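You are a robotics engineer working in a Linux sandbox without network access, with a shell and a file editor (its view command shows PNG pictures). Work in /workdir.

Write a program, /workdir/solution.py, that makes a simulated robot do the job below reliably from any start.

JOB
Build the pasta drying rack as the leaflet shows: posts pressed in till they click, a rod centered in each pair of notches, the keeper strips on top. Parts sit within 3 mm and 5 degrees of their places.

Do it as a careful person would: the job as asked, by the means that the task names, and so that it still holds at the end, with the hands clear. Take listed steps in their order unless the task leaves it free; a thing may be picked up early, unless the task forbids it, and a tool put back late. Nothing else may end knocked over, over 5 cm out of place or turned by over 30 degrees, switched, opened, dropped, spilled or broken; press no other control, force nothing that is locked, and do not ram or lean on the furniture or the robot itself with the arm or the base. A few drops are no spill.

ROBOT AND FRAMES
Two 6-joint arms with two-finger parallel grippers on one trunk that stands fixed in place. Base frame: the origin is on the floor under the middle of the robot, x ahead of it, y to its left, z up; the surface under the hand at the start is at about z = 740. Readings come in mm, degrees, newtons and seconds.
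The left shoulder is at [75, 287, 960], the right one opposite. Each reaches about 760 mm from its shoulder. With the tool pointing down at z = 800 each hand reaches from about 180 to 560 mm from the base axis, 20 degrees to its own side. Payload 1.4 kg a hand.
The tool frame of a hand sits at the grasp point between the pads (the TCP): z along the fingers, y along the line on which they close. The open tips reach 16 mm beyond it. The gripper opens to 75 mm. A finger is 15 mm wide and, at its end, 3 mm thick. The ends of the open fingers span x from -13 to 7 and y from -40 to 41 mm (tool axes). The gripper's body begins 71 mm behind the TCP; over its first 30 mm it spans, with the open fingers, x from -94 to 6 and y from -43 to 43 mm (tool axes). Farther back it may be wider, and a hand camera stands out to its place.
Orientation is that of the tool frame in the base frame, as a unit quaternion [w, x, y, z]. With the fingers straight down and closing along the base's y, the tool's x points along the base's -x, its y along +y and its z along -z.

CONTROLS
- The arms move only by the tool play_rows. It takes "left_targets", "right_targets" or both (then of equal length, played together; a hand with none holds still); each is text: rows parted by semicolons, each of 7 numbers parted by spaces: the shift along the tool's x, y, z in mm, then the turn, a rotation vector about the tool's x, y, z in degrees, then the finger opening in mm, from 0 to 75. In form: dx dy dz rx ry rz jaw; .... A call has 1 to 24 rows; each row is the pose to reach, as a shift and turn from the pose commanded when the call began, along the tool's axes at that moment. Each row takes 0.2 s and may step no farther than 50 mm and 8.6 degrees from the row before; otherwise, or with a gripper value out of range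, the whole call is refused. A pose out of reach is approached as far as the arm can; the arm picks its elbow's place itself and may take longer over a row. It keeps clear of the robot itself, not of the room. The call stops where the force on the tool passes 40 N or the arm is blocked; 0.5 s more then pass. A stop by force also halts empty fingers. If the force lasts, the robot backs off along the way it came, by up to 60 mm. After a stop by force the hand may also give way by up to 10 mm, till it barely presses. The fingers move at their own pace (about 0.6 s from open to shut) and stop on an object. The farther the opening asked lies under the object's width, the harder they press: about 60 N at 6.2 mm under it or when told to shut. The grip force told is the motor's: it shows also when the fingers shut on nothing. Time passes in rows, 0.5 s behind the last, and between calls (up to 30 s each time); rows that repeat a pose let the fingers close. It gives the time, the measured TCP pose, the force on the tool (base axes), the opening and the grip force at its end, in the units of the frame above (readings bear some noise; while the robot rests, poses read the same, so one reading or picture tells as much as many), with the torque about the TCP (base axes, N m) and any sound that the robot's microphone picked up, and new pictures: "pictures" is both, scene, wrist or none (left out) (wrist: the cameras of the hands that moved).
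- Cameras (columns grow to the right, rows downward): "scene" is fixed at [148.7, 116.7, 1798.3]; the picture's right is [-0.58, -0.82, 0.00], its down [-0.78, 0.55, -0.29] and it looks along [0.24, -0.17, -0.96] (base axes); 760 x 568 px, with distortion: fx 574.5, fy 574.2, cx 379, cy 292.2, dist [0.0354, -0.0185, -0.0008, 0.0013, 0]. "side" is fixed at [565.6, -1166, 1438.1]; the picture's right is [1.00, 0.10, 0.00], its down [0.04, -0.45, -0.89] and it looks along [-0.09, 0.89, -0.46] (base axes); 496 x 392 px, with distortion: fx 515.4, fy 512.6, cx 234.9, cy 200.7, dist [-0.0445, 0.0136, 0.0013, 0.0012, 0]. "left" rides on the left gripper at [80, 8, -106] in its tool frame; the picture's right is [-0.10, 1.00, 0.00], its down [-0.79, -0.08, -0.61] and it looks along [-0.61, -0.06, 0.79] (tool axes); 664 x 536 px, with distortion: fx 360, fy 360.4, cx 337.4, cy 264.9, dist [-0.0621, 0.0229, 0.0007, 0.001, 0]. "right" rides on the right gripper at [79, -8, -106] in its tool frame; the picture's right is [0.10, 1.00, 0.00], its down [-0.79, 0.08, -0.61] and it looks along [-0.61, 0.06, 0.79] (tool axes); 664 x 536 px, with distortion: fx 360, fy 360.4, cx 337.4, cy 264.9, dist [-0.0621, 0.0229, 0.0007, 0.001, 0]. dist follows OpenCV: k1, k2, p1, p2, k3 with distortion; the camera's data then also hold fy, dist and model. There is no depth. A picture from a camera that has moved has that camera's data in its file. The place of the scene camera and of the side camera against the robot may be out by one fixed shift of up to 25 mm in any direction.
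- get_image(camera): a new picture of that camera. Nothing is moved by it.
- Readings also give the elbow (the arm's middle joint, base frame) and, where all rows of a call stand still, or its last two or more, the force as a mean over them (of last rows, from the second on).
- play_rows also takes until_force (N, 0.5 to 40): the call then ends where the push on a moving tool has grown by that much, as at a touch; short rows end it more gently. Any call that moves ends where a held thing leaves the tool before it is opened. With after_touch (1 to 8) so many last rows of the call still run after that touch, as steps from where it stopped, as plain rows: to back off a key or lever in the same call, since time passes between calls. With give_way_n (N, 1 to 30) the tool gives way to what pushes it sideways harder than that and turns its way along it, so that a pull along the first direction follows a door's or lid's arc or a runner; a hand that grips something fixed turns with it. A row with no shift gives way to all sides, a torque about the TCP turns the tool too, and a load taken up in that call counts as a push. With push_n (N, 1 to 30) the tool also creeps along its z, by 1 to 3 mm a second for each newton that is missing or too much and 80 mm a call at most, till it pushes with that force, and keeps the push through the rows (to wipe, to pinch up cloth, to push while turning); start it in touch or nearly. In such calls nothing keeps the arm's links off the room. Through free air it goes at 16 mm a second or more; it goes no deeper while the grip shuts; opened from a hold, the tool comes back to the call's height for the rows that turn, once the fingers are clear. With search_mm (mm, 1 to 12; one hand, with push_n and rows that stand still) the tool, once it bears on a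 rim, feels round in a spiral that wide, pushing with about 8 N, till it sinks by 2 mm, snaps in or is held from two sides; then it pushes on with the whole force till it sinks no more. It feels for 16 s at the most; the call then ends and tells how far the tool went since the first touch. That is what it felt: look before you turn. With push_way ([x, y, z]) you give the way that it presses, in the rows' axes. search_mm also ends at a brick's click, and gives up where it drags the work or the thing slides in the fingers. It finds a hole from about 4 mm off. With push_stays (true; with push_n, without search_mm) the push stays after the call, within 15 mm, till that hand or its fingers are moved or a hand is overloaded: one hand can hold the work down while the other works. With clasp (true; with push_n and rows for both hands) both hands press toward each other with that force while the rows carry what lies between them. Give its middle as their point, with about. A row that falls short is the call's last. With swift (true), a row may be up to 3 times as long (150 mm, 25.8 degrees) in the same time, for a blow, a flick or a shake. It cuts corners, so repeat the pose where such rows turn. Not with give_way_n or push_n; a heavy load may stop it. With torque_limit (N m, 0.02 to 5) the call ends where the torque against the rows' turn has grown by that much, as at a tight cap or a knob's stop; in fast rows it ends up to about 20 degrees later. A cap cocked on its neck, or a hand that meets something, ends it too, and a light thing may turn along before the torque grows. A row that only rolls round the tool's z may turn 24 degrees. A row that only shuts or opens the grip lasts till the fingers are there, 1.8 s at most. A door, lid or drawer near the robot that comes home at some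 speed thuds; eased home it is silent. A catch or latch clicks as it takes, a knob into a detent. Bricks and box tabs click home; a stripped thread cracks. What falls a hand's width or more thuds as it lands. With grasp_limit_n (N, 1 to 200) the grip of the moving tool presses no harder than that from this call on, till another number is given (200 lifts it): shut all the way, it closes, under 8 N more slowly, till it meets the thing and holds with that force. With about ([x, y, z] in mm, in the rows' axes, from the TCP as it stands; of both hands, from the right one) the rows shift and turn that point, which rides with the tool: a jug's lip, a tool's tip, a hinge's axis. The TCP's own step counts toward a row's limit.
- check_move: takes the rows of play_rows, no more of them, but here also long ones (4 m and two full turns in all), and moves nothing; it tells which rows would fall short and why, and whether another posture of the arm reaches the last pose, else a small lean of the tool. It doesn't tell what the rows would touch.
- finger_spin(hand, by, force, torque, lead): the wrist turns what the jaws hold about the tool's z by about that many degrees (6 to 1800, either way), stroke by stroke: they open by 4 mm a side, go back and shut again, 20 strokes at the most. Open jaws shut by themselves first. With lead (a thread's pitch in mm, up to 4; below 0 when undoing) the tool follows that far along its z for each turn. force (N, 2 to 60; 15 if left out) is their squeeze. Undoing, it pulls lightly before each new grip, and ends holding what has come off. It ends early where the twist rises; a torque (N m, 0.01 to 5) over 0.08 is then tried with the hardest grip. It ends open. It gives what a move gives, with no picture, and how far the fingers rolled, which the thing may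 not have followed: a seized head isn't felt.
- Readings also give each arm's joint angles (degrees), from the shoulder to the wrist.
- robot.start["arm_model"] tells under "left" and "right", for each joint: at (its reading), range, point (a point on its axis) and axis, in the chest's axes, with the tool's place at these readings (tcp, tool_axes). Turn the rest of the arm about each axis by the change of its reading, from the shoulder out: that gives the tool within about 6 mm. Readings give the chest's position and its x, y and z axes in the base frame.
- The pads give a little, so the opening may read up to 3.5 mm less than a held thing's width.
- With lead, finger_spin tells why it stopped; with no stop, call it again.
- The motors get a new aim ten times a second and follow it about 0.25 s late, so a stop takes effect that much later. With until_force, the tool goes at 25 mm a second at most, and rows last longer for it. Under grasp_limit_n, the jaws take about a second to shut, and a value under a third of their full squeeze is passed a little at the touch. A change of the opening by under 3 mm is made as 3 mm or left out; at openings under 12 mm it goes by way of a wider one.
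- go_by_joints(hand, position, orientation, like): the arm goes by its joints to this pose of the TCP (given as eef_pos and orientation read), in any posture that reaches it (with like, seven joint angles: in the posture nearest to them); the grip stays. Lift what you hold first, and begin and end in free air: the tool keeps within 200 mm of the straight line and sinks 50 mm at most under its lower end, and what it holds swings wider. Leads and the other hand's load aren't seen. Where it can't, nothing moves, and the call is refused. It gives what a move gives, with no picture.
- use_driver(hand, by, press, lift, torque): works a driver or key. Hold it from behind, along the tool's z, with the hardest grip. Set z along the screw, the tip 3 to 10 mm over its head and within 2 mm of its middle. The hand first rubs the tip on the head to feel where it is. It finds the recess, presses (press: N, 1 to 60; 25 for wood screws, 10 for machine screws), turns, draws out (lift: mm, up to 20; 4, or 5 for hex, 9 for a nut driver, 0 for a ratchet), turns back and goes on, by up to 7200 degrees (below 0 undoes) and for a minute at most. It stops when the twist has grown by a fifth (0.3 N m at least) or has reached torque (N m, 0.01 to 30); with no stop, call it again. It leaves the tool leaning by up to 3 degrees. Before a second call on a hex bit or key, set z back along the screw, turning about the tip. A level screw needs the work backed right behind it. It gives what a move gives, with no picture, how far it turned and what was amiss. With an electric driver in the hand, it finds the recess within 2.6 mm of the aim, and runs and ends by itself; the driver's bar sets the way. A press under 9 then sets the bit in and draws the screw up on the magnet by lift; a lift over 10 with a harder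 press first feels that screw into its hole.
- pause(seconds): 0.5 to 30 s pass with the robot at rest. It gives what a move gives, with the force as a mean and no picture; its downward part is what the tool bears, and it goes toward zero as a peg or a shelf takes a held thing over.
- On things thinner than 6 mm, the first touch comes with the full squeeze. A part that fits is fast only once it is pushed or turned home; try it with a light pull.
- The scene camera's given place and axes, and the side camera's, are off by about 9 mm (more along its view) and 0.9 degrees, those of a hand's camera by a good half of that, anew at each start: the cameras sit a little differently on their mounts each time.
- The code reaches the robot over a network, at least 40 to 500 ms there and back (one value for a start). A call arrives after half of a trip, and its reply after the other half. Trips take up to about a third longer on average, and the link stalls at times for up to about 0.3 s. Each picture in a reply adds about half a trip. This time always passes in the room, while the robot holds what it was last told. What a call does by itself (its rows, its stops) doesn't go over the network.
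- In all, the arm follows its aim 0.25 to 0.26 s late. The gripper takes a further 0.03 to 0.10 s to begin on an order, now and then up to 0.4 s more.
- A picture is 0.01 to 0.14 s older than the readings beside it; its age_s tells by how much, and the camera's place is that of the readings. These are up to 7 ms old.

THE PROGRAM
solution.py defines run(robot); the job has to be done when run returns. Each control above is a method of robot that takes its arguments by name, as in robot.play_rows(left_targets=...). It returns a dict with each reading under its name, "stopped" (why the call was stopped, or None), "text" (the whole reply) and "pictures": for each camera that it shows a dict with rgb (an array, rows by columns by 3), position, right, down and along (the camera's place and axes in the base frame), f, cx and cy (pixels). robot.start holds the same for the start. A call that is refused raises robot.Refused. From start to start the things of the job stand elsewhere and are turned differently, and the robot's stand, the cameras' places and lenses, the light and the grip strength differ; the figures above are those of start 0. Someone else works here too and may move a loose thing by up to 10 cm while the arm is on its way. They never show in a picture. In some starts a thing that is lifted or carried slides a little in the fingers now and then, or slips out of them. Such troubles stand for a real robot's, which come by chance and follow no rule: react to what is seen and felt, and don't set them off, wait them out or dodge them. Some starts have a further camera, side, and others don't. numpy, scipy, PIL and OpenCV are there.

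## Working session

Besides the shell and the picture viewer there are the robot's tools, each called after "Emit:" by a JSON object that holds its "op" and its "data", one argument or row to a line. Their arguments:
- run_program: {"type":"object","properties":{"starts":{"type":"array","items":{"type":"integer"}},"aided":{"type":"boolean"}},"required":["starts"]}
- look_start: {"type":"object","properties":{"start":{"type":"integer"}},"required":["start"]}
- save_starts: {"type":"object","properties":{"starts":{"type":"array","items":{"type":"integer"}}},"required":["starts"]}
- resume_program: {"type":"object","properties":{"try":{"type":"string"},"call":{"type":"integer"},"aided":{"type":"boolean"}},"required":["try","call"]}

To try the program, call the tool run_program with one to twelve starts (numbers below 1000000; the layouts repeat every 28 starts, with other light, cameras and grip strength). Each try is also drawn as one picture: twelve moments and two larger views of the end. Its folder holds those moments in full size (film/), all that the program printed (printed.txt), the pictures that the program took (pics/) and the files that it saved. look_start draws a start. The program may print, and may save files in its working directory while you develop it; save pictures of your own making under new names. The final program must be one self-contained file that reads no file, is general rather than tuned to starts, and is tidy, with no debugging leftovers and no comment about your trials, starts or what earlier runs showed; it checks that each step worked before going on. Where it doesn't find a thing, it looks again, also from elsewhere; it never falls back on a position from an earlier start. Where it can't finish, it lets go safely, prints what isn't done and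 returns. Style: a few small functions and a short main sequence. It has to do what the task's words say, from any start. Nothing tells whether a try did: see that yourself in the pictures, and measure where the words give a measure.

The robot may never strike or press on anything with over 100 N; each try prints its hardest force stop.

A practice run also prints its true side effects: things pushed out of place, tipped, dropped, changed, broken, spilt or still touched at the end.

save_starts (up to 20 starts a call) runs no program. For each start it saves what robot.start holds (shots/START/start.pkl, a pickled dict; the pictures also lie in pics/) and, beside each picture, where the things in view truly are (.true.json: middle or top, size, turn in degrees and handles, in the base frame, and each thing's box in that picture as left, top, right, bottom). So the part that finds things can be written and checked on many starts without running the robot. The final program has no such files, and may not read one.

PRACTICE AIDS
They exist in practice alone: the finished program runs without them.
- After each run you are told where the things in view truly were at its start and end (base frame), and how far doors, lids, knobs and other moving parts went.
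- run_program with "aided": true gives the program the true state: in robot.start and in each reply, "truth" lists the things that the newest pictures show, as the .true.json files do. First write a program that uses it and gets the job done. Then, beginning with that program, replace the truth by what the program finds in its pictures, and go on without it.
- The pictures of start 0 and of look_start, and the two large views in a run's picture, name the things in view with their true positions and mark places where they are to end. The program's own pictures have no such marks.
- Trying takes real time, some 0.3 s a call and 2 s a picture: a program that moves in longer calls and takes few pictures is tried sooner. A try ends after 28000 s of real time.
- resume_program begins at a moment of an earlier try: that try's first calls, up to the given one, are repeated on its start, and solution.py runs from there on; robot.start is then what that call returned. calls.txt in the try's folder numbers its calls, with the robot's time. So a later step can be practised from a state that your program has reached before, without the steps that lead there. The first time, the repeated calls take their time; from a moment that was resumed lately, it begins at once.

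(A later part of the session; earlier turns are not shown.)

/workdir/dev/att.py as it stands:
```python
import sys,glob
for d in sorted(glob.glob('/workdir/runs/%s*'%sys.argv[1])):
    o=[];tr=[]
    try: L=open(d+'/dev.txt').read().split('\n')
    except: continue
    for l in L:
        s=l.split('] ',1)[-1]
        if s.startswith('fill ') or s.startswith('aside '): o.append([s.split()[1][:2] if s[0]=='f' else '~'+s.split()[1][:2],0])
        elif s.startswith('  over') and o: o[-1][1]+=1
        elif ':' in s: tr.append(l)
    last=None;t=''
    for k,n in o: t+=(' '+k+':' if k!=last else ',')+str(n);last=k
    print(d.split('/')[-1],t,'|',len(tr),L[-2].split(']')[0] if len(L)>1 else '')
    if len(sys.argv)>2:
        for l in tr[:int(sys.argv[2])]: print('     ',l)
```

Emit:
{"op": "run_program", "data": {
  "starts": [112,113,114,115,116,117,118,119,120,121,122,129]
}}

```text
start 112: the program ran to its end; ended at 1477 s after 746 calls; force stops 0; side effects: none; picture: runs/021_start112/film.png
truly, at the start (base frame, mm): pasta rack base middle [441.0, -9.0, 753.0], turned 85.0 degrees; notched rail middle [291.0, -6.0, 751.0], turned -92.0 degrees; keeper strip middle [420.0, -237.0, 746.0], turned 0.0 degrees; notched rail middle [219.0, 4.0, 751.0], turned -89.0 degrees; keeper strip middle [526.0, -304.0, 746.0], turned 2.0 degrees; drying rod middle [288.0, 343.0, 758.0], turned -93.0 degrees; drying rod middle [323.0, 341.0, 758.0], turned -93.0 degrees; drying rod middle [358.0, 339.0, 758.0], turned -93.0 degrees; drying rod middle [393.0, 337.0, 758.0], turned -93.0 degrees; drying rod middle [426.0, 335.0, 758.0], turned -93.0 degrees; drying rod middle [463.0, 333.0, 758.0], turned -93.0 degrees; drying rod middle [498.0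, 331.0, 758.0], turned -93.0 degrees; drying rod middle [531.0, 329.0, 758.0], turned -93.0 degrees; drying rod middle [568.0, 327.0, 758.0], turned -93.0 degrees; rack post middle [308.0, -410.0, 872.0], turned -96.0 degrees; rack post middle [378.0, -417.0, 872.0], turned -96.0 degrees
truly, at the end (base frame, mm): pasta rack base middle [346.0, 2.0, 753.0], turned 90.0 degrees; notched rail middle [284.0, 2.0, 968.0], turned -90.0 degrees; keeper strip middle [284.0, 2.0, 985.0], turned 90.0 degrees; notched rail middle [409.0, 2.0, 968.0], turned -90.0 degrees; keeper strip middle [408.0, 2.0, 985.0], turned 90.0 degrees; drying rod middle [345.0, 98.0, 973.0], turned 180.0 degrees; drying rod middle [345.0, -62.0, 972.0], turned 180.0 degrees; drying rod middle [346.0, -126.0, 972.0], turned 180.0 degrees; drying rod middle [345.0, -94.0, 972.0], turned 180.0 degrees; drying rod middle [347.0, -30.0, 972.0], turned 180.0 degrees; drying rod middle [346.0, 2.0, 972.0], turned 180.0 degrees; drying rod middle [345.0, 34.0, 973.0], turned 180.0 degrees; drying rod middle [346.0, 66.0, 973.0], turned 180.0 degrees; drying rod middle [347.0, 130.0, 972.0], turned 180.0 degrees; rack post middle [408.0, -158.0, 875.0], turned -50.0 degrees; rack post middle [284.0, -158.0, 875.0], turned -38.0 degrees
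The rack is built. | troubles 0 real 2463 cpu 186

start 113: the program ran to its end; ended at 1354 s after 874 calls; force stops 0; side effects: none; picture: runs/021_start113/film.png
truly, at the start (base frame, mm): pasta rack base middle [443.0, 60.0, 753.0], turned -89.0 degrees; notched rail middle [315.0, 38.0, 751.0], turned -89.0 degrees; keeper strip middle [399.0, -185.0, 746.0], turned -2.0 degrees; notched rail middle [241.0, 37.0, 751.0], turned -90.0 degrees; keeper strip middle [477.0, -275.0, 746.0], turned -7.0 degrees; drying rod middle [233.0, 422.0, 758.0], turned -85.0 degrees; drying rod middle [268.0, 426.0, 758.0], turned -85.0 degrees; drying rod middle [303.0, 429.0, 758.0], turned -85.0 degrees; drying rod middle [338.0, 432.0, 758.0], turned -85.0 degrees; drying rod middle [370.0, 435.0, 758.0], turned -85.0 degrees; drying rod middle [407.0, 438.0, 758.0], turned -85.0 degrees; drying rod middle [442.0, 442.0, 758.0], turned -85.0 degrees; drying rod middle [475.0, 445.0, 758.0], turned -85.0 degrees; drying rod middle [512.0, 448.0, 758.0], turned -85.0 degrees; rack post middle [266.0, -367.0, 872.0], turned -95.0 degrees; rack post middle [336.0, -373.0, 872.0], turned -95.0 degrees
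truly, at the end (base frame, mm): pasta rack base middle [355.0, 60.0, 753.0], turned -89.0 degrees; notched rail middle [293.0, 59.0, 968.0], turned -89.0 degrees; keeper strip middle [293.0, 58.0, 985.0], turned 92.0 degrees; notched rail middle [417.0, 62.0, 968.0], turned -88.0 degrees; keeper strip middle [417.0, 62.0, 985.0], turned 92.0 degrees; drying rod middle [353.0, 188.0, 972.0], turned -179.0 degrees; drying rod middle [352.0, 156.0, 972.0], turned -179.0 degrees; drying rod middle [353.0, 124.0, 972.0], turned -179.0 degrees; drying rod middle [359.0, -68.0, 972.0], turned -179.0 degrees; drying rod middle [357.0, -36.0, 972.0], turned -179.0 degrees; drying rod middle [356.0, -4.0, 972.0], turned -179.0 degrees; drying rod middle [356.0, 28.0, 972.0], turned -179.0 degrees; drying rod middle [354.0, 60.0, 972.0], turned -179.0 degrees; drying rod middle [354.0, 93.0, 972.0], turned -179.0 degrees; rack post middle [421.0, -98.0, 875.0], turned -57.0 degrees; rack post middle [413.0, 222.0, 875.0], turned 20.0 degrees
The rack is built. | troubles 0 real 2482 cpu 227

start 114: the program ran to its end; ended at 1155 s after 743 calls; force stops 0; side effects: none; picture: runs/021_start114/film.png
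truly, at the start (base frame, mm): pasta rack base middle [516.0, 125.0, 753.0], turned -83.0 degrees; notched rail middle [366.0, 84.0, 751.0], turned 88.0 degrees; keeper strip middle [466.0, -129.0, 746.0], turned 1.0 degrees; notched rail middle [312.0, 130.0, 751.0], turned -92.0 degrees; keeper strip middle [470.0, -177.0, 746.0], turned -1.0 degrees; drying rod middle [306.0, 511.0, 758.0], turned -98.0 degrees; drying rod middle [341.0, 505.0, 758.0], turned -98.0 degrees; drying rod middle [376.0, 500.0, 758.0], turned -98.0 degrees; drying rod middle [410.0, 495.0, 758.0], turned -98.0 degrees; drying rod middle [442.0, 490.0, 758.0], turned -98.0 degrees; drying rod middle [479.0, 485.0, 758.0], turned -98.0 degrees; drying rod middle [514.0, 480.0, 758.0], turned -98.0 degrees; drying rod middle [546.0, 475.0, 758.0], turned -98.0 degrees; drying rod middle [583.0, 470.0, 758.0], turned -98.0 degrees; rack post middle [352.0, -261.0, 872.0], turned -108.0 degrees; rack post middle [419.0, -282.0, 872.0], turned -108.0 degrees
truly, at the end (base frame, mm): pasta rack base middle [352.0, 125.0, 753.0], turned -88.0 degrees; notched rail middle [414.0, 127.0, 968.0], turned 92.0 degrees; keeper strip middle [414.0, 127.0, 985.0], turned 92.0 degrees; notched rail middle [289.0, 122.0, 968.0], turned -88.0 degrees; keeper strip middle [290.0, 122.0, 985.0], turned 92.0 degrees; drying rod middle [353.0, 124.0, 973.0], turned -178.0 degrees; drying rod middle [355.0, 28.0, 972.0], turned -178.0 degrees; drying rod middle [355.0, -3.0, 972.0], turned -178.0 degrees; drying rod middle [354.0, 60.0, 972.0], turned -178.0 degrees; drying rod middle [353.0, 93.0, 972.0], turned -178.0 degrees; drying rod middle [350.0, 156.0, 972.0], turned -178.0 degrees; drying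 rod middle [348.0, 189.0, 972.0], turned -178.0 degrees; drying rod middle [348.0, 220.0, 972.0], turned -178.0 degrees; drying rod middle [347.0, 253.0, 972.0], turned -178.0 degrees; rack post middle [284.0, 282.0, 875.0], turned -83.0 degrees; rack post middle [420.0, -33.0, 875.0], turned -79.0 degrees
The rack is built. | troubles 0 real 2118 cpu 170

start 115: the program ran to its end; ended at 1308 s after 753 calls; force stops 0; side effects: none; picture: runs/021_start115/film.png
truly, at the start (base frame, mm): pasta rack base middle [543.0, 67.0, 753.0], turned -84.0 degrees; notched rail middle [399.0, 37.0, 751.0], turned -90.0 degrees; keeper strip middle [503.0, -180.0, 746.0], turned 1.0 degrees; notched rail middle [341.0, 84.0, 751.0], turned -92.0 degrees; keeper strip middle [566.0, -271.0, 746.0], turned -3.0 degrees; drying rod middle [340.0, 423.0, 758.0], turned -92.0 degrees; drying rod middle [375.0, 422.0, 758.0], turned -92.0 degrees; drying rod middle [410.0, 421.0, 758.0], turned -92.0 degrees; drying rod middle [445.0, 420.0, 758.0], turned -92.0 degrees; drying rod middle [478.0, 419.0, 758.0], turned -92.0 degrees; drying rod middle [515.0, 418.0, 758.0], turned -92.0 degrees; drying rod middle [550.0, 417.0, 758.0], turned -92.0 degrees; drying rod middle [583.0, 416.0, 758.0], turned -92.0 degrees; drying rod middle [620.0, 415.0, 758.0], turned -92.0 degrees; rack post middle [482.0, -352.0, 872.0], turned -100.0 degrees; rack post middle [551.0, -364.0, 872.0], turned -100.0 degrees
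truly, at the end (base frame, mm): pasta rack base middle [382.0, 67.0, 753.0], turned -89.0 degrees; notched rail middle [319.0, 66.0, 968.0], turned -89.0 degrees; keeper strip middle [319.0, 65.0, 985.0], turned 91.0 degrees; notched rail middle [444.0, 68.0, 968.0], turned -89.0 degrees; keeper strip middle [444.0, 69.0, 985.0], turned 91.0 degrees; drying rod middle [384.0, 3.0, 972.0], turned -179.0 degrees; drying rod middle [383.0, -61.0, 972.0], turned -179.0 degrees; drying rod middle [384.0, -30.0, 972.0], turned -179.0 degrees; drying rod middle [381.0, 34.0, 972.0], turned -179.0 degrees; drying rod middle [382.0, 66.0, 973.0], turned -179.0 degrees; drying rod middle [381.0, 98.0, 972.0], turned -179.0 degrees; drying rod middle [380.0, 130.0, 972.0], turned -179.0 degrees; drying rod middle [379.0, 162.0, 972.0], turned -179.0 degrees; drying rod middle [379.0, 194.0, 973.0], turned -179.0 degrees; rack post middle [317.0, 226.0, 875.0], turned -77.0 degrees; rack post middle [322.0, -94.0, 875.0], turned -70.0 degrees
The rack is built. | troubles 0 real 2342 cpu 185

start 116: the program ran to its end; ended at 1285 s after 750 calls; force stops 0; side effects: none; picture: runs/021_start116/film.png
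truly, at the start (base frame, mm): pasta rack base middle [483.0, 80.0, 753.0], turned -86.0 degrees; notched rail middle [342.0, 61.0, 751.0], turned -93.0 degrees; keeper strip middle [548.0, -179.0, 746.0], turned 0.0 degrees; notched rail middle [277.0, 62.0, 751.0], turned -92.0 degrees; keeper strip middle [438.0, -262.0, 746.0], turned -2.0 degrees; drying rod middle [324.0, 402.0, 758.0], turned -77.0 degrees; drying rod middle [358.0, 410.0, 758.0], turned -77.0 degrees; drying rod middle [392.0, 418.0, 758.0], turned -77.0 degrees; drying rod middle [426.0, 426.0, 758.0], turned -77.0 degrees; drying rod middle [458.0, 434.0, 758.0], turned -77.0 degrees; drying rod middle [495.0, 443.0, 758.0], turned -77.0 degrees; drying rod middle [529.0, 451.0, 758.0], turned -77.0 degrees; drying rod middle [560.0, 458.0, 758.0], turned -77.0 degrees; drying rod middle [597.0, 467.0, 758.0], turned -77.0 degrees; rack post middle [330.0, -338.0, 872.0], turned -95.0 degrees; rack post middle [400.0, -345.0, 872.0], turned -95.0 degrees
truly, at the end (base frame, mm): pasta rack base middle [344.0, 77.0, 753.0], turned -91.0 degrees; notched rail middle [283.0, 78.0, 968.0], turned -91.0 degrees; keeper strip middle [406.0, 76.0, 985.0], turned 89.0 degrees; notched rail middle [406.0, 75.0, 968.0], turned -91.0 degrees; keeper strip middle [283.0, 79.0, 985.0], turned 89.0 degrees; drying rod middle [341.0, -19.0, 972.0], turned 178.0 degrees; drying rod middle [341.0, -51.0, 972.0], turned 178.0 degrees; drying rod middle [342.0, 13.0, 972.0], turned 178.0 degrees; drying rod middle [344.0, 44.0, 972.0], turned 179.0 degrees; drying rod middle [344.0, 76.0, 972.0], turned 179.0 degrees; drying rod middle [345.0, 109.0, 972.0], turned 179.0 degrees; drying rod middle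 [345.0, 141.0, 972.0], turned 178.0 degrees; drying rod middle [346.0, 172.0, 972.0], turned 179.0 degrees; drying rod middle [348.0, 205.0, 972.0], turned 179.0 degrees; rack post middle [403.0, -84.0, 875.0], turned -62.0 degrees; rack post middle [279.0, -81.0, 875.0], turned -61.0 degrees
The rack is built. | troubles 0 real 2289 cpu 172

start 117: the program ran to its end; ended at 1237 s after 753 calls; force stops 0; side effects: none; picture: runs/021_start117/film.png
truly, at the start (base frame, mm): pasta rack base middle [463.0, -3.0, 753.0], turned -85.0 degrees; notched rail middle [291.0, 1.0, 751.0], turned -88.0 degrees; keeper strip middle [399.0, -227.0, 746.0], turned -1.0 degrees; notched rail middle [222.0, 45.0, 751.0], turned -91.0 degrees; keeper strip middle [403.0, -474.0, 746.0], turned -156.0 degrees; drying rod middle [251.0, 360.0, 758.0], turned -96.0 degrees; drying rod middle [285.0, 357.0, 758.0], turned -96.0 degrees; drying rod middle [320.0, 353.0, 758.0], turned -96.0 degrees; drying rod middle [355.0, 349.0, 758.0], turned -96.0 degrees; drying rod middle [388.0, 346.0, 758.0], turned -96.0 degrees; drying rod middle [425.0, 341.0, 758.0], turned -96.0 degrees; drying rod middle [459.0, 338.0, 758.0], turned -96.0 degrees; drying rod middle [492.0, 334.0, 758.0], turned -96.0 degrees; drying rod middle [529.0, 330.0, 758.0], turned -96.0 degrees; rack post middle [290.0, -315.0, 872.0], turned -92.0 degrees; rack post middle [360.0, -318.0, 872.0], turned -92.0 degrees
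truly, at the end (base frame, mm): pasta rack base middle [340.0, 6.0, 753.0], turned -90.0 degrees; notched rail middle [402.0, 7.0, 968.0], turned -90.0 degrees; keeper strip middle [278.0, 6.0, 985.0], turned 90.0 degrees; notched rail middle [278.0, 6.0, 968.0], turned -90.0 degrees; keeper strip middle [402.0, 7.0, 985.0], turned -90.0 degrees; drying rod middle [340.0, 134.0, 972.0], turned -180.0 degrees; drying rod middle [341.0, 70.0, 972.0], turned -180.0 degrees; drying rod middle [341.0, -26.0, 972.0], turned -180.0 degrees; drying rod middle [340.0, -122.0, 972.0], turned -180.0 degrees; drying rod middle [342.0, -90.0, 972.0], turned -180.0 degrees; drying rod middle [340.0, -58.0, 972.0], turned -180.0 degrees; drying rod middle [341.0, 6.0, 972.0], turned -180.0 degrees; drying rod middle [342.0, 38.0, 973.0], turned -180.0 degrees; drying rod middle [340.0, 102.0, 972.0], turned -180.0 degrees; rack post middle [403.0, -153.0, 875.0], turned -70.0 degrees; rack post middle [277.0, 166.0, 875.0], turned -27.0 degrees
The rack is built. | troubles 0 real 2239 cpu 171

start 118: the program ran to its end; ended at 1284 s after 751 calls; force stops 0; side effects: none; picture: runs/021_start118/film.png
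truly, at the start (base frame, mm): pasta rack base middle [433.0, 82.0, 753.0], turned -93.0 degrees; notched rail middle [289.0, 107.0, 751.0], turned -92.0 degrees; keeper strip middle [385.0, -150.0, 746.0], turned 2.0 degrees; notched rail middle [231.0, 82.0, 751.0], turned -94.0 degrees; keeper strip middle [476.0, -201.0, 746.0], turned 2.0 degrees; drying rod middle [291.0, 416.0, 758.0], turned -82.0 degrees; drying rod middle [325.0, 421.0, 758.0], turned -82.0 degrees; drying rod middle [360.0, 426.0, 758.0], turned -82.0 degrees; drying rod middle [395.0, 431.0, 758.0], turned -82.0 degrees; drying rod middle [427.0, 435.0, 758.0], turned -82.0 degrees; drying rod middle [464.0, 441.0, 758.0], turned -82.0 degrees; drying rod middle [499.0, 446.0, 758.0], turned -82.0 degrees; drying rod middle [531.0, 451.0, 758.0], turned -82.0 degrees; drying rod middle [568.0, 456.0, 758.0], turned -82.0 degrees; rack post middle [341.0, -339.0, 872.0], turned -98.0 degrees; rack post middle [410.0, -349.0, 872.0], turned -98.0 degrees
truly, at the end (base frame, mm): pasta rack base middle [351.0, 91.0, 753.0], turned -88.0 degrees; notched rail middle [413.0, 93.0, 968.0], turned -88.0 degrees; keeper strip middle [289.0, 89.0, 985.0], turned 92.0 degrees; notched rail middle [289.0, 88.0, 968.0], turned -88.0 degrees; keeper strip middle [414.0, 93.0, 985.0], turned 92.0 degrees; drying rod middle [350.0, 91.0, 972.0], turned -178.0 degrees; drying rod middle [356.0, -5.0, 972.0], turned -178.0 degrees; drying rod middle [356.0, -37.0, 972.0], turned -178.0 degrees; drying rod middle [353.0, 27.0, 972.0], turned -178.0 degrees; drying rod middle [352.0, 59.0, 972.0], turned -178.0 degrees; drying rod middle [351.0, 123.0, 972.0], turned -178.0 degrees; drying rod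 middle [349.0, 154.0, 972.0], turned -178.0 degrees; drying rod middle [349.0, 187.0, 972.0], turned -178.0 degrees; drying rod middle [347.0, 219.0, 972.0], turned -178.0 degrees; rack post middle [419.0, -67.0, 875.0], turned -57.0 degrees; rack post middle [295.0, -71.0, 875.0], turned -50.0 degrees
The rack is built. | troubles 0 real 2257 cpu 185

start 119: the program ran to its end; ended at 1250 s after 787 calls; force stops 0; side effects: none; picture: runs/021_start119/film.png
truly, at the start (base frame, mm): pasta rack base middle [506.0, 119.0, 753.0], turned 107.0 degrees; notched rail middle [338.0, 90.0, 751.0], turned -88.0 degrees; keeper strip middle [463.0, -125.0, 746.0], turned 0.0 degrees; notched rail middle [289.0, 130.0, 751.0], turned -90.0 degrees; keeper strip middle [463.0, -185.0, 746.0], turned -4.0 degrees; drying rod middle [289.0, 479.0, 758.0], turned -93.0 degrees; drying rod middle [324.0, 477.0, 758.0], turned -93.0 degrees; drying rod middle [359.0, 475.0, 758.0], turned -93.0 degrees; drying rod middle [394.0, 473.0, 758.0], turned -93.0 degrees; drying rod middle [426.0, 471.0, 758.0], turned -93.0 degrees; drying rod middle [463.0, 469.0, 758.0], turned -93.0 degrees; drying rod middle [498.0, 467.0, 758.0], turned -93.0 degrees; drying rod middle [531.0, 465.0, 758.0], turned -93.0 degrees; drying rod middle [568.0, 463.0, 758.0], turned -93.0 degrees; rack post middle [387.0, -291.0, 872.0], turned -99.0 degrees; rack post middle [456.0, -302.0, 872.0], turned -99.0 degrees
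truly, at the end (base frame, mm): pasta rack base middle [354.0, 117.0, 753.0], turned 92.0 degrees; notched rail middle [292.0, 115.0, 968.0], turned -88.0 degrees; keeper strip middle [292.0, 116.0, 985.0], turned 92.0 degrees; notched rail middle [415.0, 119.0, 968.0], turned -88.0 degrees; keeper strip middle [415.0, 118.0, 985.0], turned 92.0 degrees; drying rod middle [352.0, 148.0, 973.0], turned -178.0 degrees; drying rod middle [353.0, 84.0, 972.0], turned -178.0 degrees; drying rod middle [358.0, -11.0, 972.0], turned -178.0 degrees; drying rod middle [356.0, 21.0, 972.0], turned -178.0 degrees; drying rod middle [356.0, 52.0, 973.0], turned -178.0 degrees; drying rod middle [354.0, 116.0, 972.0], turned -178.0 degrees; drying rod middle [352.0, 180.0, 972.0], turned -178.0 degrees; drying rod middle [351.0, 212.0, 972.0], turned -178.0 degrees; drying rod middle [351.0, 245.0, 973.0], turned -178.0 degrees; rack post middle [421.0, -41.0, 875.0], turned -68.0 degrees; rack post middle [297.0, -45.0, 875.0], turned -88.0 degrees
The rack is built. | troubles 0 real 2245 cpu 182

start 120: the program ran to its end; ended at 1312 s after 782 calls; force stops 0; side effects: none; picture: runs/021_start120/film.png
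truly, at the start (base frame, mm): pasta rack base middle [457.0, 60.0, 753.0], turned 80.0 degrees; notched rail middle [295.0, 53.0, 751.0], turned -88.0 degrees; keeper strip middle [424.0, -184.0, 746.0], turned 3.0 degrees; notched rail middle [236.0, 57.0, 751.0], turned -88.0 degrees; keeper strip middle [405.0, -237.0, 746.0], turned -1.0 degrees; drying rod middle [244.0, 370.0, 758.0], turned -84.0 degrees; drying rod middle [279.0, 374.0, 758.0], turned -84.0 degrees; drying rod middle [313.0, 377.0, 758.0], turned -84.0 degrees; drying rod middle [348.0, 381.0, 758.0], turned -84.0 degrees; drying rod middle [381.0, 384.0, 758.0], turned -84.0 degrees; drying rod middle [418.0, 388.0, 758.0], turned -84.0 degrees; drying rod middle [453.0, 392.0, 758.0], turned -84.0 degrees; drying rod middle [485.0, 395.0, 758.0], turned -84.0 degrees; drying rod middle [522.0, 399.0, 758.0], turned -84.0 degrees; rack post middle [365.0, -313.0, 872.0], turned -110.0 degrees; rack post middle [431.0, -337.0, 872.0], turned -110.0 degrees
truly, at the end (base frame, mm): pasta rack base middle [345.0, 62.0, 753.0], turned 91.0 degrees; notched rail middle [407.0, 63.0, 968.0], turned -89.0 degrees; keeper strip middle [407.0, 63.0, 985.0], turned 91.0 degrees; notched rail middle [283.0, 62.0, 968.0], turned -89.0 degrees; keeper strip middle [282.0, 61.0, 985.0], turned 91.0 degrees; drying rod middle [345.0, 190.0, 972.0], turned -180.0 degrees; drying rod middle [343.0, 159.0, 972.0], turned -179.0 degrees; drying rod middle [345.0, -34.0, 972.0], turned -179.0 degrees; drying rod middle [348.0, -66.0, 972.0], turned -179.0 degrees; drying rod middle [346.0, 30.0, 972.0], turned -179.0 degrees; drying rod middle [344.0, -2.0, 972.0], turned -179.0 degrees; drying rod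 middle [346.0, 63.0, 972.0], turned -179.0 degrees; drying rod middle [347.0, 94.0, 973.0], turned -179.0 degrees; drying rod middle [345.0, 126.0, 973.0], turned -179.0 degrees; rack post middle [409.0, -97.0, 875.0], turned -79.0 degrees; rack post middle [285.0, -99.0, 875.0], turned -60.0 degrees
The rack is built. | troubles 1 real 2331 cpu 212

start 121: the program ran to its end; ended at 1354 s after 801 calls; force stops 0; side effects: none; picture: runs/021_start121/film.png
truly, at the start (base frame, mm): pasta rack base middle [434.0, 105.0, 753.0], turned -99.0 degrees; notched rail middle [292.0, 150.0, 751.0], turned -90.0 degrees; keeper strip middle [432.0, -131.0, 746.0], turned 0.0 degrees; notched rail middle [233.0, 159.0, 751.0], turned -96.0 degrees; keeper strip middle [408.0, -170.0, 746.0], turned 0.0 degrees; drying rod middle [287.0, 475.0, 758.0], turned -96.0 degrees; drying rod middle [322.0, 471.0, 758.0], turned -96.0 degrees; drying rod middle [357.0, 468.0, 758.0], turned -96.0 degrees; drying rod middle [391.0, 464.0, 758.0], turned -96.0 degrees; drying rod middle [424.0, 460.0, 758.0], turned -96.0 degrees; drying rod middle [461.0, 456.0, 758.0], turned -96.0 degrees; drying rod middle [496.0, 452.0, 758.0], turned -96.0 degrees; drying rod middle [528.0, 448.0, 758.0], turned -96.0 degrees; drying rod middle [565.0, 444.0, 758.0], turned -96.0 degrees; rack post middle [424.0, -331.0, 872.0], turned -71.0 degrees; rack post middle [490.0, -308.0, 872.0], turned -71.0 degrees
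truly, at the end (base frame, mm): pasta rack base middle [357.0, 114.0, 753.0], turned -89.0 degrees; notched rail middle [295.0, 113.0, 968.0], turned -89.0 degrees; keeper strip middle [294.0, 112.0, 985.0], turned 91.0 degrees; notched rail middle [418.0, 116.0, 968.0], turned -88.0 degrees; keeper strip middle [419.0, 117.0, 985.0], turned -88.0 degrees; drying rod middle [352.0, 243.0, 972.0], turned -179.0 degrees; drying rod middle [355.0, 146.0, 972.0], turned -179.0 degrees; drying rod middle [358.0, 50.0, 972.0], turned -179.0 degrees; drying rod middle [360.0, -14.0, 972.0], turned -179.0 degrees; drying rod middle [360.0, 19.0, 972.0], turned -179.0 degrees; drying rod middle [357.0, 83.0, 972.0], turned -179.0 degrees; drying rod middle [356.0, 114.0, 972.0], turned -179.0 degrees; drying rod middle [356.0, 179.0, 972.0], turned -179.0 degrees; drying rod middle [354.0, 211.0, 972.0], turned -178.0 degrees; rack post middle [299.0, -47.0, 875.0], turned -20.0 degrees; rack post middle [423.0, -44.0, 875.0], turned -38.0 degrees
The rack is built. | troubles 1 real 2409 cpu 198

start 122: the program ran to its end; ended at 1319 s after 801 calls; force stops 0; side effects: none; picture: runs/021_start122/film.png
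truly, at the start (base frame, mm): pasta rack base middle [454.0, 179.0, 753.0], turned -85.0 degrees; notched rail middle [315.0, 186.0, 751.0], turned -93.0 degrees; keeper strip middle [415.0, -71.0, 746.0], turned -7.0 degrees; notched rail middle [263.0, 214.0, 751.0], turned -91.0 degrees; keeper strip middle [415.0, -140.0, 746.0], turned -3.0 degrees; drying rod middle [234.0, 527.0, 758.0], turned -89.0 degrees; drying rod middle [269.0, 527.0, 758.0], turned -89.0 degrees; drying rod middle [304.0, 528.0, 758.0], turned -89.0 degrees; drying rod middle [339.0, 529.0, 758.0], turned -89.0 degrees; drying rod middle [371.0, 529.0, 758.0], turned -89.0 degrees; drying rod middle [409.0, 530.0, 758.0], turned -89.0 degrees; drying rod middle [444.0, 531.0, 758.0], turned -89.0 degrees; drying rod middle [476.0, 531.0, 758.0], turned -89.0 degrees; drying rod middle [514.0, 532.0, 758.0], turned -89.0 degrees; rack post middle [325.0, -265.0, 872.0], turned -86.0 degrees; rack post middle [395.0, -260.0, 872.0], turned -86.0 degrees
truly, at the end (base frame, mm): pasta rack base middle [361.0, 190.0, 753.0], turned -90.0 degrees; notched rail middle [423.0, 189.0, 968.0], turned -90.0 degrees; keeper strip middle [423.0, 190.0, 985.0], turned -90.0 degrees; notched rail middle [299.0, 190.0, 968.0], turned -90.0 degrees; keeper strip middle [298.0, 190.0, 985.0], turned 90.0 degrees; drying rod middle [363.0, 317.0, 973.0], turned 180.0 degrees; drying rod middle [362.0, 285.0, 972.0], turned 180.0 degrees; drying rod middle [362.0, 222.0, 972.0], turned 180.0 degrees; drying rod middle [360.0, 62.0, 972.0], turned 180.0 degrees; drying rod middle [361.0, 93.0, 973.0], turned 180.0 degrees; drying rod middle [361.0, 125.0, 973.0], turned 180.0 degrees; drying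 rod middle [363.0, 157.0, 972.0], turned 180.0 degrees; drying rod middle [361.0, 189.0, 972.0], turned 180.0 degrees; drying rod middle [362.0, 254.0, 973.0], turned 180.0 degrees; rack post middle [299.0, 350.0, 875.0], turned -50.0 degrees; rack post middle [423.0, 350.0, 875.0], turned 8.0 degrees
The rack is built. | troubles 0 real 2322 cpu 194

start 129: the program ran to its end; ended at 1223 s after 741 calls; force stops 0; side effects: none; picture: runs/021_start129/film.png
truly, at the start (base frame, mm): pasta rack base middle [367.0, 15.0, 753.0], turned -92.0 degrees; notched rail middle [242.0, -16.0, 751.0], turned -88.0 degrees; keeper strip middle [439.0, -237.0, 746.0], turned 1.0 degrees; notched rail middle [177.0, 22.0, 751.0], turned -86.0 degrees; keeper strip middle [388.0, -289.0, 746.0], turned -1.0 degrees; drying rod middle [206.0, 377.0, 758.0], turned -97.0 degrees; drying rod middle [241.0, 372.0, 758.0], turned -97.0 degrees; drying rod middle [275.0, 367.0, 758.0], turned -97.0 degrees; drying rod middle [310.0, 363.0, 758.0], turned -97.0 degrees; drying rod middle [342.0, 359.0, 758.0], turned -97.0 degrees; drying rod middle [379.0, 354.0, 758.0], turned -97.0 degrees; drying rod middle [414.0, 349.0, 758.0], turned -97.0 degrees; drying rod middle [446.0, 345.0, 758.0], turned -97.0 degrees; drying rod middle [483.0, 340.0, 758.0], turned -97.0 degrees; rack post middle [283.0, -374.0, 872.0], turned -86.0 degrees; rack post middle [353.0, -369.0, 872.0], turned -86.0 degrees
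truly, at the end (base frame, mm): pasta rack base middle [346.0, 15.0, 753.0], turned -92.0 degrees; notched rail middle [408.0, 14.0, 968.0], turned -92.0 degrees; keeper strip middle [408.0, 13.0, 985.0], turned 88.0 degrees; notched rail middle [285.0, 17.0, 968.0], turned -92.0 degrees; keeper strip middle [284.0, 17.0, 985.0], turned 88.0 degrees; drying rod middle [349.0, 143.0, 972.0], turned 178.0 degrees; drying rod middle [350.0, 112.0, 972.0], turned 178.0 degrees; drying rod middle [347.0, 80.0, 972.0], turned 178.0 degrees; drying rod middle [342.0, -113.0, 972.0], turned 178.0 degrees; drying rod middle [343.0, -81.0, 972.0], turned 178.0 degrees; drying rod middle [345.0, -48.0, 972.0], turned 178.0 degrees; drying rod middle [345.0, -16.0, 972.0], turned 178.0 degrees; drying rod middle [346.0, 16.0, 972.0], turned 178.0 degrees; drying rod middle [347.0, 48.0, 972.0], turned 178.0 degrees; rack post middle [404.0, -147.0, 875.0], turned -41.0 degrees; rack post middle [289.0, 177.0, 875.0], turned -11.0 degrees
The rack is built. | troubles 0 real 2138 cpu 188
```

```bash
cd /workdir/dev; cp -r ../src ../src_021; export PYTHONPATH=$PYTHONPATH:/workdir/dev OMP_NUM_THREADS=1 OPENBLAS_NUM_THREADS=1; python att.py 021; grep -H ": \|gone\|audit\|examined" ../runs/021_*/dev.txt | cut -c9-200; cat ../runs/021_start129/printed.txt | tail -5
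```

```text
021_start112  po:1,1 ~ra:0,0 po:1,1 ra:1,1 ro:1,1,1,2,1,1,2,1,1 st:1,1 | 0 [746 1477
021_start113  po:1,2 ~ra:0,0 po:1,1 ra:1,3 ro:3,2,1,1,1,3,1,2,1,1 st:1,1 | 0 [874 1354
021_start114  po:1,1 ~ra:0,0 po:1,1 ra:1,1 ro:1,1,1,1,1,1,2,1,1 st:1,1 | 0 [743 1155
021_start115  po:1,1 ~ra:0,0 po:1,1 ra:1,1 ro:4,1,1,1,1,1,1,1,1 st:1,1 | 0 [753 1308
021_start116  po:2,1 ~ra:0,0 po:1,1 ra:1,1 ro:1,1,1,1,1,1,1,1,2 st:1,1 | 0 [750 1284
021_start117  po:2,1 ~ra:0,0 po:1,1 ra:1,1 ro:1,1,1,1,1,2,1,2,1 st:1,1 | 0 [753 1237
021_start118  po:1,1 ~ra:0,0 po:2,1 ra:1,1 ro:1,1,2,1,1,1,1,1,1 st:1,1 | 0 [751 1284
021_start119  po:1,1 ~ra:0,0 po:3,2 ra:1,2 ro:1,1,1,1,1,1,2,1,1 st:1,1 | 0 [787 1250
021_start120  po:1,2 ~ra:0,0 po:1,1 ra:1,1 ro:2,1,1,1,1,1,2,1,1 st:0,1,1 | 1 [782 1312
021_start121  po:2,2 ~ra:0,0 po:1,1 ra:1,1,1 ro:2,1,1,1,1,2,1,1,1 st:1,1 | 1 [801 1354
021_start122  po:1,1 ~ra:0,0 po:3,1 ra:1,1 ro:1,2,1,1,1,1,1,1,2 st:1,1 | 0 [801 1319
021_start129  po:1,1 ~ra:0 po:2,1 ra:1 ~ra:0 ra:1 ro:1,1,1,1,1,1,1,1,2 st:1,1 | 0 [741 1222
021_start113/dev.txt:[802 1233]   audit rod 49 8
021_start113/dev.txt:[808 1248]   examined rod True 82 79 [345.5  152.75 972.75] [ 1.    0.02 -0.  ] [0.   0.17 0.98]
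021_start120/dev.txt:[711 1177] fill: a move ended early: stopped in row 6 (right hand): the held thing left the tool; the commanded pose is now the measured one
021_start120/dev.txt:[717 1194]   examined strip True 93 92 [ 424.88 -185.67  745.8 ] [ 1.    0.06 -0.  ] [0.   0.01 1.  ]
021_start121/dev.txt:[374 683] fill: a rail does not sit right
The rack is built. | troubles 0 real 2138 cpu 188
```

View /workdir/runs/021_start129/film.png

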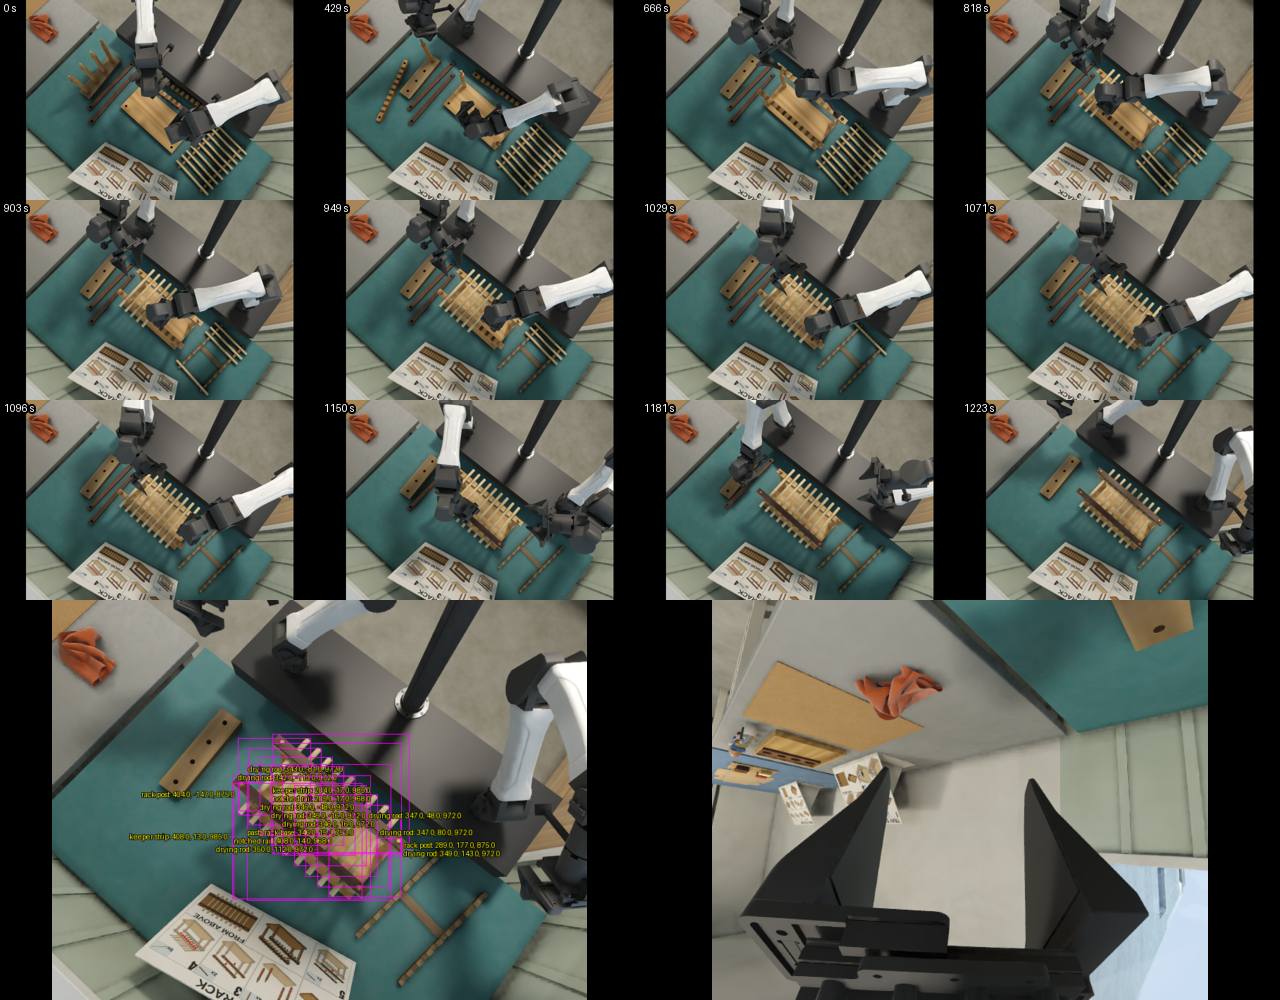

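```bash
cd /workdir/dev; cat dry2.py drops.py mkd.sh; cat why.py | head -30; sed -n 1,121p ../src/a_geometry.py
```

```text
"""dry run of the whole plan on a kinematic robot with true poses; pictures only for the fixtures"""
from fake import *
import replay,sys,time,os,subprocess
KINDS=os.environ['KINDS'].split()
def dry(n,verbose):
    m=replay.module('/tmp/dry_sol.py');f=Fake(n);T=f.start['truth'];log=[]
    def pr(*a,**k):
        s=' '.join(map(str,a));log.append(s)
        if verbose and not s.startswith('  ') or verbose>1: print(s,flush=True)
    import why;why.patch(m)
    m.print=pr;m.confirm=lambda *a,**k:True;m.review=m.rest;m.audit=lambda *a:None
    y=m.Arm.yielding;m.Arm.yielding=staticmethod(lambda j,f,p=(0,0,0):y(j,f,p)*(np.isscalar(f) and type(f) is int))
    m.Arm.friction=staticmethod(lambda q:np.full(6,1e-3));m.Arm.PLAY=np.full(6,1e-4)
    def scan(w,v,vet=None):
        if v.camera is w.cameras['scene']: v.__init__(w,'scene',f.start['pictures']['scene'])
        if not w.base.known:
            todo={k:w.of_kind(k) for k in('base','rail','strip','rod')};P=[]
            for t in T:
                k=t['name'].split()[-1];c=t['centre']
                if k=='post': P.append(np.array(c))
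                if k in todo:
                    p=todo[k].pop();p.known=True;p.put(pose((c[0],c[1],dict(base=740,rail=751,strip=746,rod=758)[k]),(0,0,t['yaw']%180)),0)
            P.sort(key=lambda c:c[0]);d=P[1]-P[0];c=P[0]+1.5*d
            w.holder.put(pose((c[0],c[1],740),(0,0,np.degrees(np.arctan2(d[1],d[0])))),0);w.holder.known=True
            for p,x in zip(w.of_kind('post'),(-105,-35,35,105)): p.put(w.holder.pose()@shifted(x,0,24)@UP,0,w.holder);p.known=True
            # line the scene camera up with the truth
            v.fit([p for p in w.parts if p.known],.2)
        return True
    def grasp(w,plan,g=m.grasp): f.grip=m.jaws_for(plan.part.kind,plan.hold)[0]-1;g(w,plan)
    m.grasp=grasp
    def fol(w,ways,forces=0,g=m.World.follow):
        g(w,ways,forces)
        if np.ndim(forces) and forces[-1]>9: w.clicks+=1
    m.World.follow=fol
    G=np.random.default_rng(n);done=set()
    def fill(w,kind,seat,g=m.fill):
        if kind in KINDS and id(seat) not in done:
            done.add(id(seat));p=min(m.loose(w,kind),key=lambda p:p.pose()[0,3]);T0=p.pose();b=p.shape.balls();S=w.solids([p,'table'])+m.BODY
            for _ in range(3000):
                h=G.uniform(0,360) if kind=='post' else np.degrees(np.arctan2(T0[1,0],T0[0,0]))+G.normal(0,20)
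                T=pose((*T0[:2,3]+G.normal(0,60,2),751),(0,0,h))@turned(G.choice([90,-90])*(kind=='rail'),0,0);c=apply(T,b[:,:3])
                if (m.gaps(c,S)-b[:,3]).min()>3 and (c[:,:2]>w.table[0]).all() and (c[:,:2]<w.table[1]).all():
                    p.put(T,0);p.fallen=True;pr('DROP',kind,T[:2,3].round(),round(h));break
        try: g(w,kind,seat)
        except m.Trouble:
            if os.environ.get('WHY'):
                p=[p for p in w.parts if p.fallen][0];tools,c=m.holds(p,m.STATIONS[p.kind])
                for arm in w.arms.values():
                    P=m.stages(arm,p.pose()@m.spins(p.kind)@tools[:,None],m.BACK_OFF[p.kind],45);st=m.strain(P).max(0);ok=np.argwhere(np.isfinite(st));print(arm.name,len(ok),'reachable');R=[]
                    for h,k in ok[G.permutation(len(ok))[:600]]:
                        arm.opening=arm.width=m.jaws_for(p.kind,tools[h])[1];room=w.clearance(arm,P[:,h,k],w.solids([p]),arm.opening,False,m.NO_BALLS);R.append(((room-[1.5,3,6,6]).min(),h,k,(room-[1.5,3,6,6]).argmin()))
                    p.known=False
                    for r,h,k,s in sorted(R)[::-1][:6]: print(round(r,1),s,tools[h][:3,3],tools[h][:3,2],k,P[s,h,k].round(),why.why(m,w,arm,P[s,h,k]))
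                    p.known=True
                sys.exit()
            raise
    fill.__name__='fill';m.fill=fill
    def complete(w,kind,g=m.complete): return kind in('post','rail') and g(w,kind)
    m.complete=complete
    m.scan=scan;t0=time.time();res='ok'
    m.real_run(m.Spy(f));res=log[-1]
    costs=[l.split(']')[1].split()[:2] for l in log if l.startswith('fill ')]
    print(n,res,'cpu %.0f sim %.0f'%(time.time()-t0,f.clock),' '.join(a[0]+c for a,c in costs),'|',sum(l.startswith('aside') for l in log),'aside',[l for l in log if ':' in l or 'DROP' in l][:9],flush=True)
if __name__=='__main__':
    v=sum(a=='-v' for a in sys.argv)
    for n in [int(a) for a in sys.argv[1:] if a!='-v']: dry(n,v)


# ---- DEV: lets go of parts on the way, to practise the recovery
DROP = {}
plain_send = World.send


def send(self, commands, **options):
    if not DROP:
        seed = int(abs(self.robot.start['left_eef_pos'][0]) * 1000 + abs(self.robot.start['right_eef_pos'][1]) * 10)
        g = np.random.default_rng(seed)
        quota = dict(post=2 * (g.random() < POST_SHARE), rail=2, rod=2, strip=1)
        DROP.update(g=g, quota=quota, part=None, left=0, done=[])
    arm = next((a for a in commands if a.held), None)
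    if arm and len(commands) == 1:
        if DROP['part'] is not arm.held:
            go = DROP['quota'][arm.held.kind] and arm.held not in DROP['done'] and DROP['g'].random() < .6
            DROP.update(part=arm.held, left=int(DROP['g'].integers(*DROP_ROWS)) if go else 10 ** 6)
        poses = commands[arm]
        if DROP['left'] < len(poses):
            k, part = DROP['left'], arm.held
            DROP['quota'][part.kind] -= 1
            DROP['done'].append(part)
            DROP['left'] = 10 ** 6
            if k > 2:
                plain_send(self, {arm: poses[:k - 2]})
            rows = poses[max(0, k - 2):k + 1]
            rows = list(rows) + [rows[-1]] * 3
            jaws = [0] * min(k, 2) + [42] * 9
            reply = self.robot.play_rows(**{arm.name + '_targets': ';'.join(' '.join(f'{v:.3f}' for v in (*offset(arm.command, T), j)) for T, j in zip(rows, jaws))})
            arm.command = rows[-1]
            self.take(reply)
            print('DROPPED', part.kind, part.pose()[:3, 3])
            arm.opening = 0
            plain_send(self, {arm: [arm.command]})
            raise Trouble('still in the hand')
        DROP['left'] -= len(poses)
    plain_send(self, commands, **options)


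World.send = send
POST_SHARE, DROP_ROWS = .7, (6, 16)
#!/bin/bash
# dev build with deliberate drops
cd /workdir/dev; ./mk.sh; cat drops.py >> ../solution.py; python -m py_compile ../solution.py
import numpy as np
from scipy.spatial.distance import cdist
def why(m,w,arm,q):
    out={}
    for n,b in w.fixtures.items(): out[n]=[(*b,False)]
    for k,p in enumerate(w.parts):
        if p.known and p is not arm.held: out[p.kind+str(k)]=[s for s in w.solids() if np.allclose(s[0],p.pose())]
    mid,r=arm.balls(q,max(arm.width,arm.opening));mid=mid[0]
    if arm.held:
        b=arm.held.shape.balls();T=arm.shoulder.local@m.link_poses(q)[6]@np.linalg.inv(arm.pose())@arm.held.pose()
        mid,r=np.r_[mid,m.apply(T,b[:,:3])],np.r_[r,b[:,3]]
    res={}
    for n,s in out.items(): g=m.gaps(mid,s)-r;res[n]=(g.min(),g.argmin())
    g=m.gaps(mid,m.BODY)-r;res['body']=(g.min()-12,g.argmin())
    o=w.other(arm).all_balls();g=(cdist(mid,o[:,:3])-r[:,None]-o[:,3]).min(1);res['other']=(g.min()-25,g.argmin())
    g=(cdist(mid[m.FIRST_OF_HAND+2:],mid[:m.FIRST_OF_WRIST])-r[m.FIRST_OF_HAND+2:,None]-r[:m.FIRST_OF_WRIST]).min(1);res['own']=(g.min()-10,g.argmin())
    return ' '.join(f'{n}:{v:.0f}({i})' for n,(v,i) in sorted(res.items(),key=lambda t:t[1][0])[:3])
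def patch(m):
    route=m.World.route
    def r2(w,arm,goal,*a,**k):
        way=route(w,arm,goal,*a,**k)
        if way is None and not a[0]:
            import traceback
            print('   NOROUTE',arm.name,[f.name for f in traceback.extract_stack()[-5:-1]],arm.joints.round(),why(m,w,arm,arm.joints),'->',np.round(goal),why(m,w,arm,goal),flush=True)
        return way
    m.World.route=r2
"""Builds the pasta drying rack: posts, rails, rods, keeper strips.

One estimate holds the poses of all parts and the errors of both arms and all cameras. Every
picture refines it, by fitting the edges of the parts' models. Units: mm, degrees, newtons.
"""
import copy
import itertools
from collections import namedtuple

import cv2
import numpy as np
from numpy.linalg import inv, norm
from scipy.spatial.distance import cdist
from scipy.spatial.transform import Rotation

X, Y, Z = np.eye(3)
RANDOM = np.random.default_rng(0)


class Trouble(Exception):
    """A step did not work out."""


# ---------------------------------------------------------------- geometry

def pose(at=(0, 0, 0), turn=(0, 0, 0)):
    T = np.eye(4)
    T[:3, :3], T[:3, 3] = Rotation.from_rotvec(np.array(turn, float), degrees=True).as_matrix(), at
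    return T


def turned(*turn):
    return pose(turn=turn)


def shifted(*at):
    return pose(at)


def turn_of(T):
    return Rotation.from_matrix(T[:3, :3]).as_rotvec(degrees=True)


def offset(A, B):
    """Shift and turn from pose A to pose B, in A's axes."""
    D = inv(A) @ B
    return np.r_[D[:3, 3], turn_of(D)]


def apply(T, points):
    return np.asarray(points) @ np.swapaxes(T[..., :3, :3], -1, -2) + (T[..., None, :3, 3] if T.ndim > 2 else T[:3, 3])


def unit(v):
    return v / np.maximum(norm(v, axis=-1, keepdims=True), 1e-9)


def ramp(x, low, high):
    return np.clip((x - low) / (high - low), 0, 1)


def between(A, B, n):
    """n poses on the straight way from A to B, ending at B."""
    d = offset(A, B)
    return np.array([A @ pose(d[:3] * f, d[3:] * f) for f in np.arange(1, n + 1) / n])


# ---------------------------------------------------------------- the arm's links

LINKS = [((0, 0, 0), 2), ((20, 0, 0), 1), ((0, 0, 264), 1), ((245, 0, 60), 1), ((74, 0, 0), 2), ((0, 0, 0), 0)]
TOOL = pose((166.3, 0, -44), (0, 90, 0))
HAND_MIDDLE = -35, 0, -110
JOINT_LOW = np.array([-110, -88, -62, -88, -88, -118])
JOINT_HIGH = np.array([110, 118, 85, 88, 88, 118])


def link_poses(q):
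    """Poses of the six links and the tool, seen from the shoulder, for one or many postures."""
    q = np.radians(q)
    T, out = np.eye(4), []
    for k, (at, axis) in enumerate(LINKS):
        i, j = (axis + 1) % 3, (axis + 2) % 3
        L = np.tile(np.eye(4), q.shape[:-1] + (1, 1))
        L[..., :3, 3] = at
        L[..., i, i] = L[..., j, j] = np.cos(q[..., k])
        L[..., j, i], L[..., i, j] = np.sin(q[..., k]), -np.sin(q[..., k])
        T = T @ L
        out.append(T)
    return np.array(out + [T @ TOOL])


def joint_angles(T):
    """Postures for one or many tool poses, seen from the shoulder; nan beyond the arm's length."""
    x, z = T[..., :3, 0], T[..., :3, 2]
    wrist = T[..., :3, 3] - 44 * x - 166.3 * z
    swing = np.arctan2(wrist[..., 1], wrist[..., 0])
    ahead = np.stack([np.cos(swing), np.sin(swing), 0 * swing], -1)
    left = np.cross(Z, ahead)
    yaw = np.arcsin(np.clip((z * left).sum(-1), -1, 1))
    pitch = np.arctan2(-z[..., 2], (z * ahead).sum(-1))
    r = (wrist * ahead).sum(-1) - 20 - 74 * np.cos(pitch)
    h = wrist[..., 2] + 74 * np.sin(pitch)
    d, upper, fore = np.hypot(r, h), 264, np.hypot(245, 60)
    with np.errstate(invalid='ignore'):
        lift = np.pi / 2 - np.arctan2(h, r) - np.arccos((upper ** 2 + d ** 2 - fore ** 2) / (2 * upper * d))
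        bend = np.pi / 2 + np.arctan2(60, 245) - np.arccos((upper ** 2 + fore ** 2 - d ** 2) / (2 * upper * fore))
    up = ahead * np.sin(pitch)[..., None] + Z * np.cos(pitch)[..., None]
    roll = np.arctan2((T[..., :3, 1] * up).sum(-1), -(x * up).sum(-1))
    return np.degrees(np.stack([swing, lift, bend, pitch - lift - bend, yaw, roll], -1))


def leeway(q):
    """Degrees left to the nearest joint limit."""
    return np.nan_to_num(np.minimum(q - JOINT_LOW, JOINT_HIGH - q), nan=-90).min(-1)


def jacobian(q, point=(0, 0, 0)):
    """How far a point, given in the tool's axes, goes for each joint's turn (mm per rad)."""
    links = link_poses(q)
    point = (links[6] @ [*point, 1])[..., :3]
    return np.stack([np.cross(T[..., :3, axis], point - T[..., :3, 3]) for T, (_, axis) in zip(links, LINKS)], -1)
```

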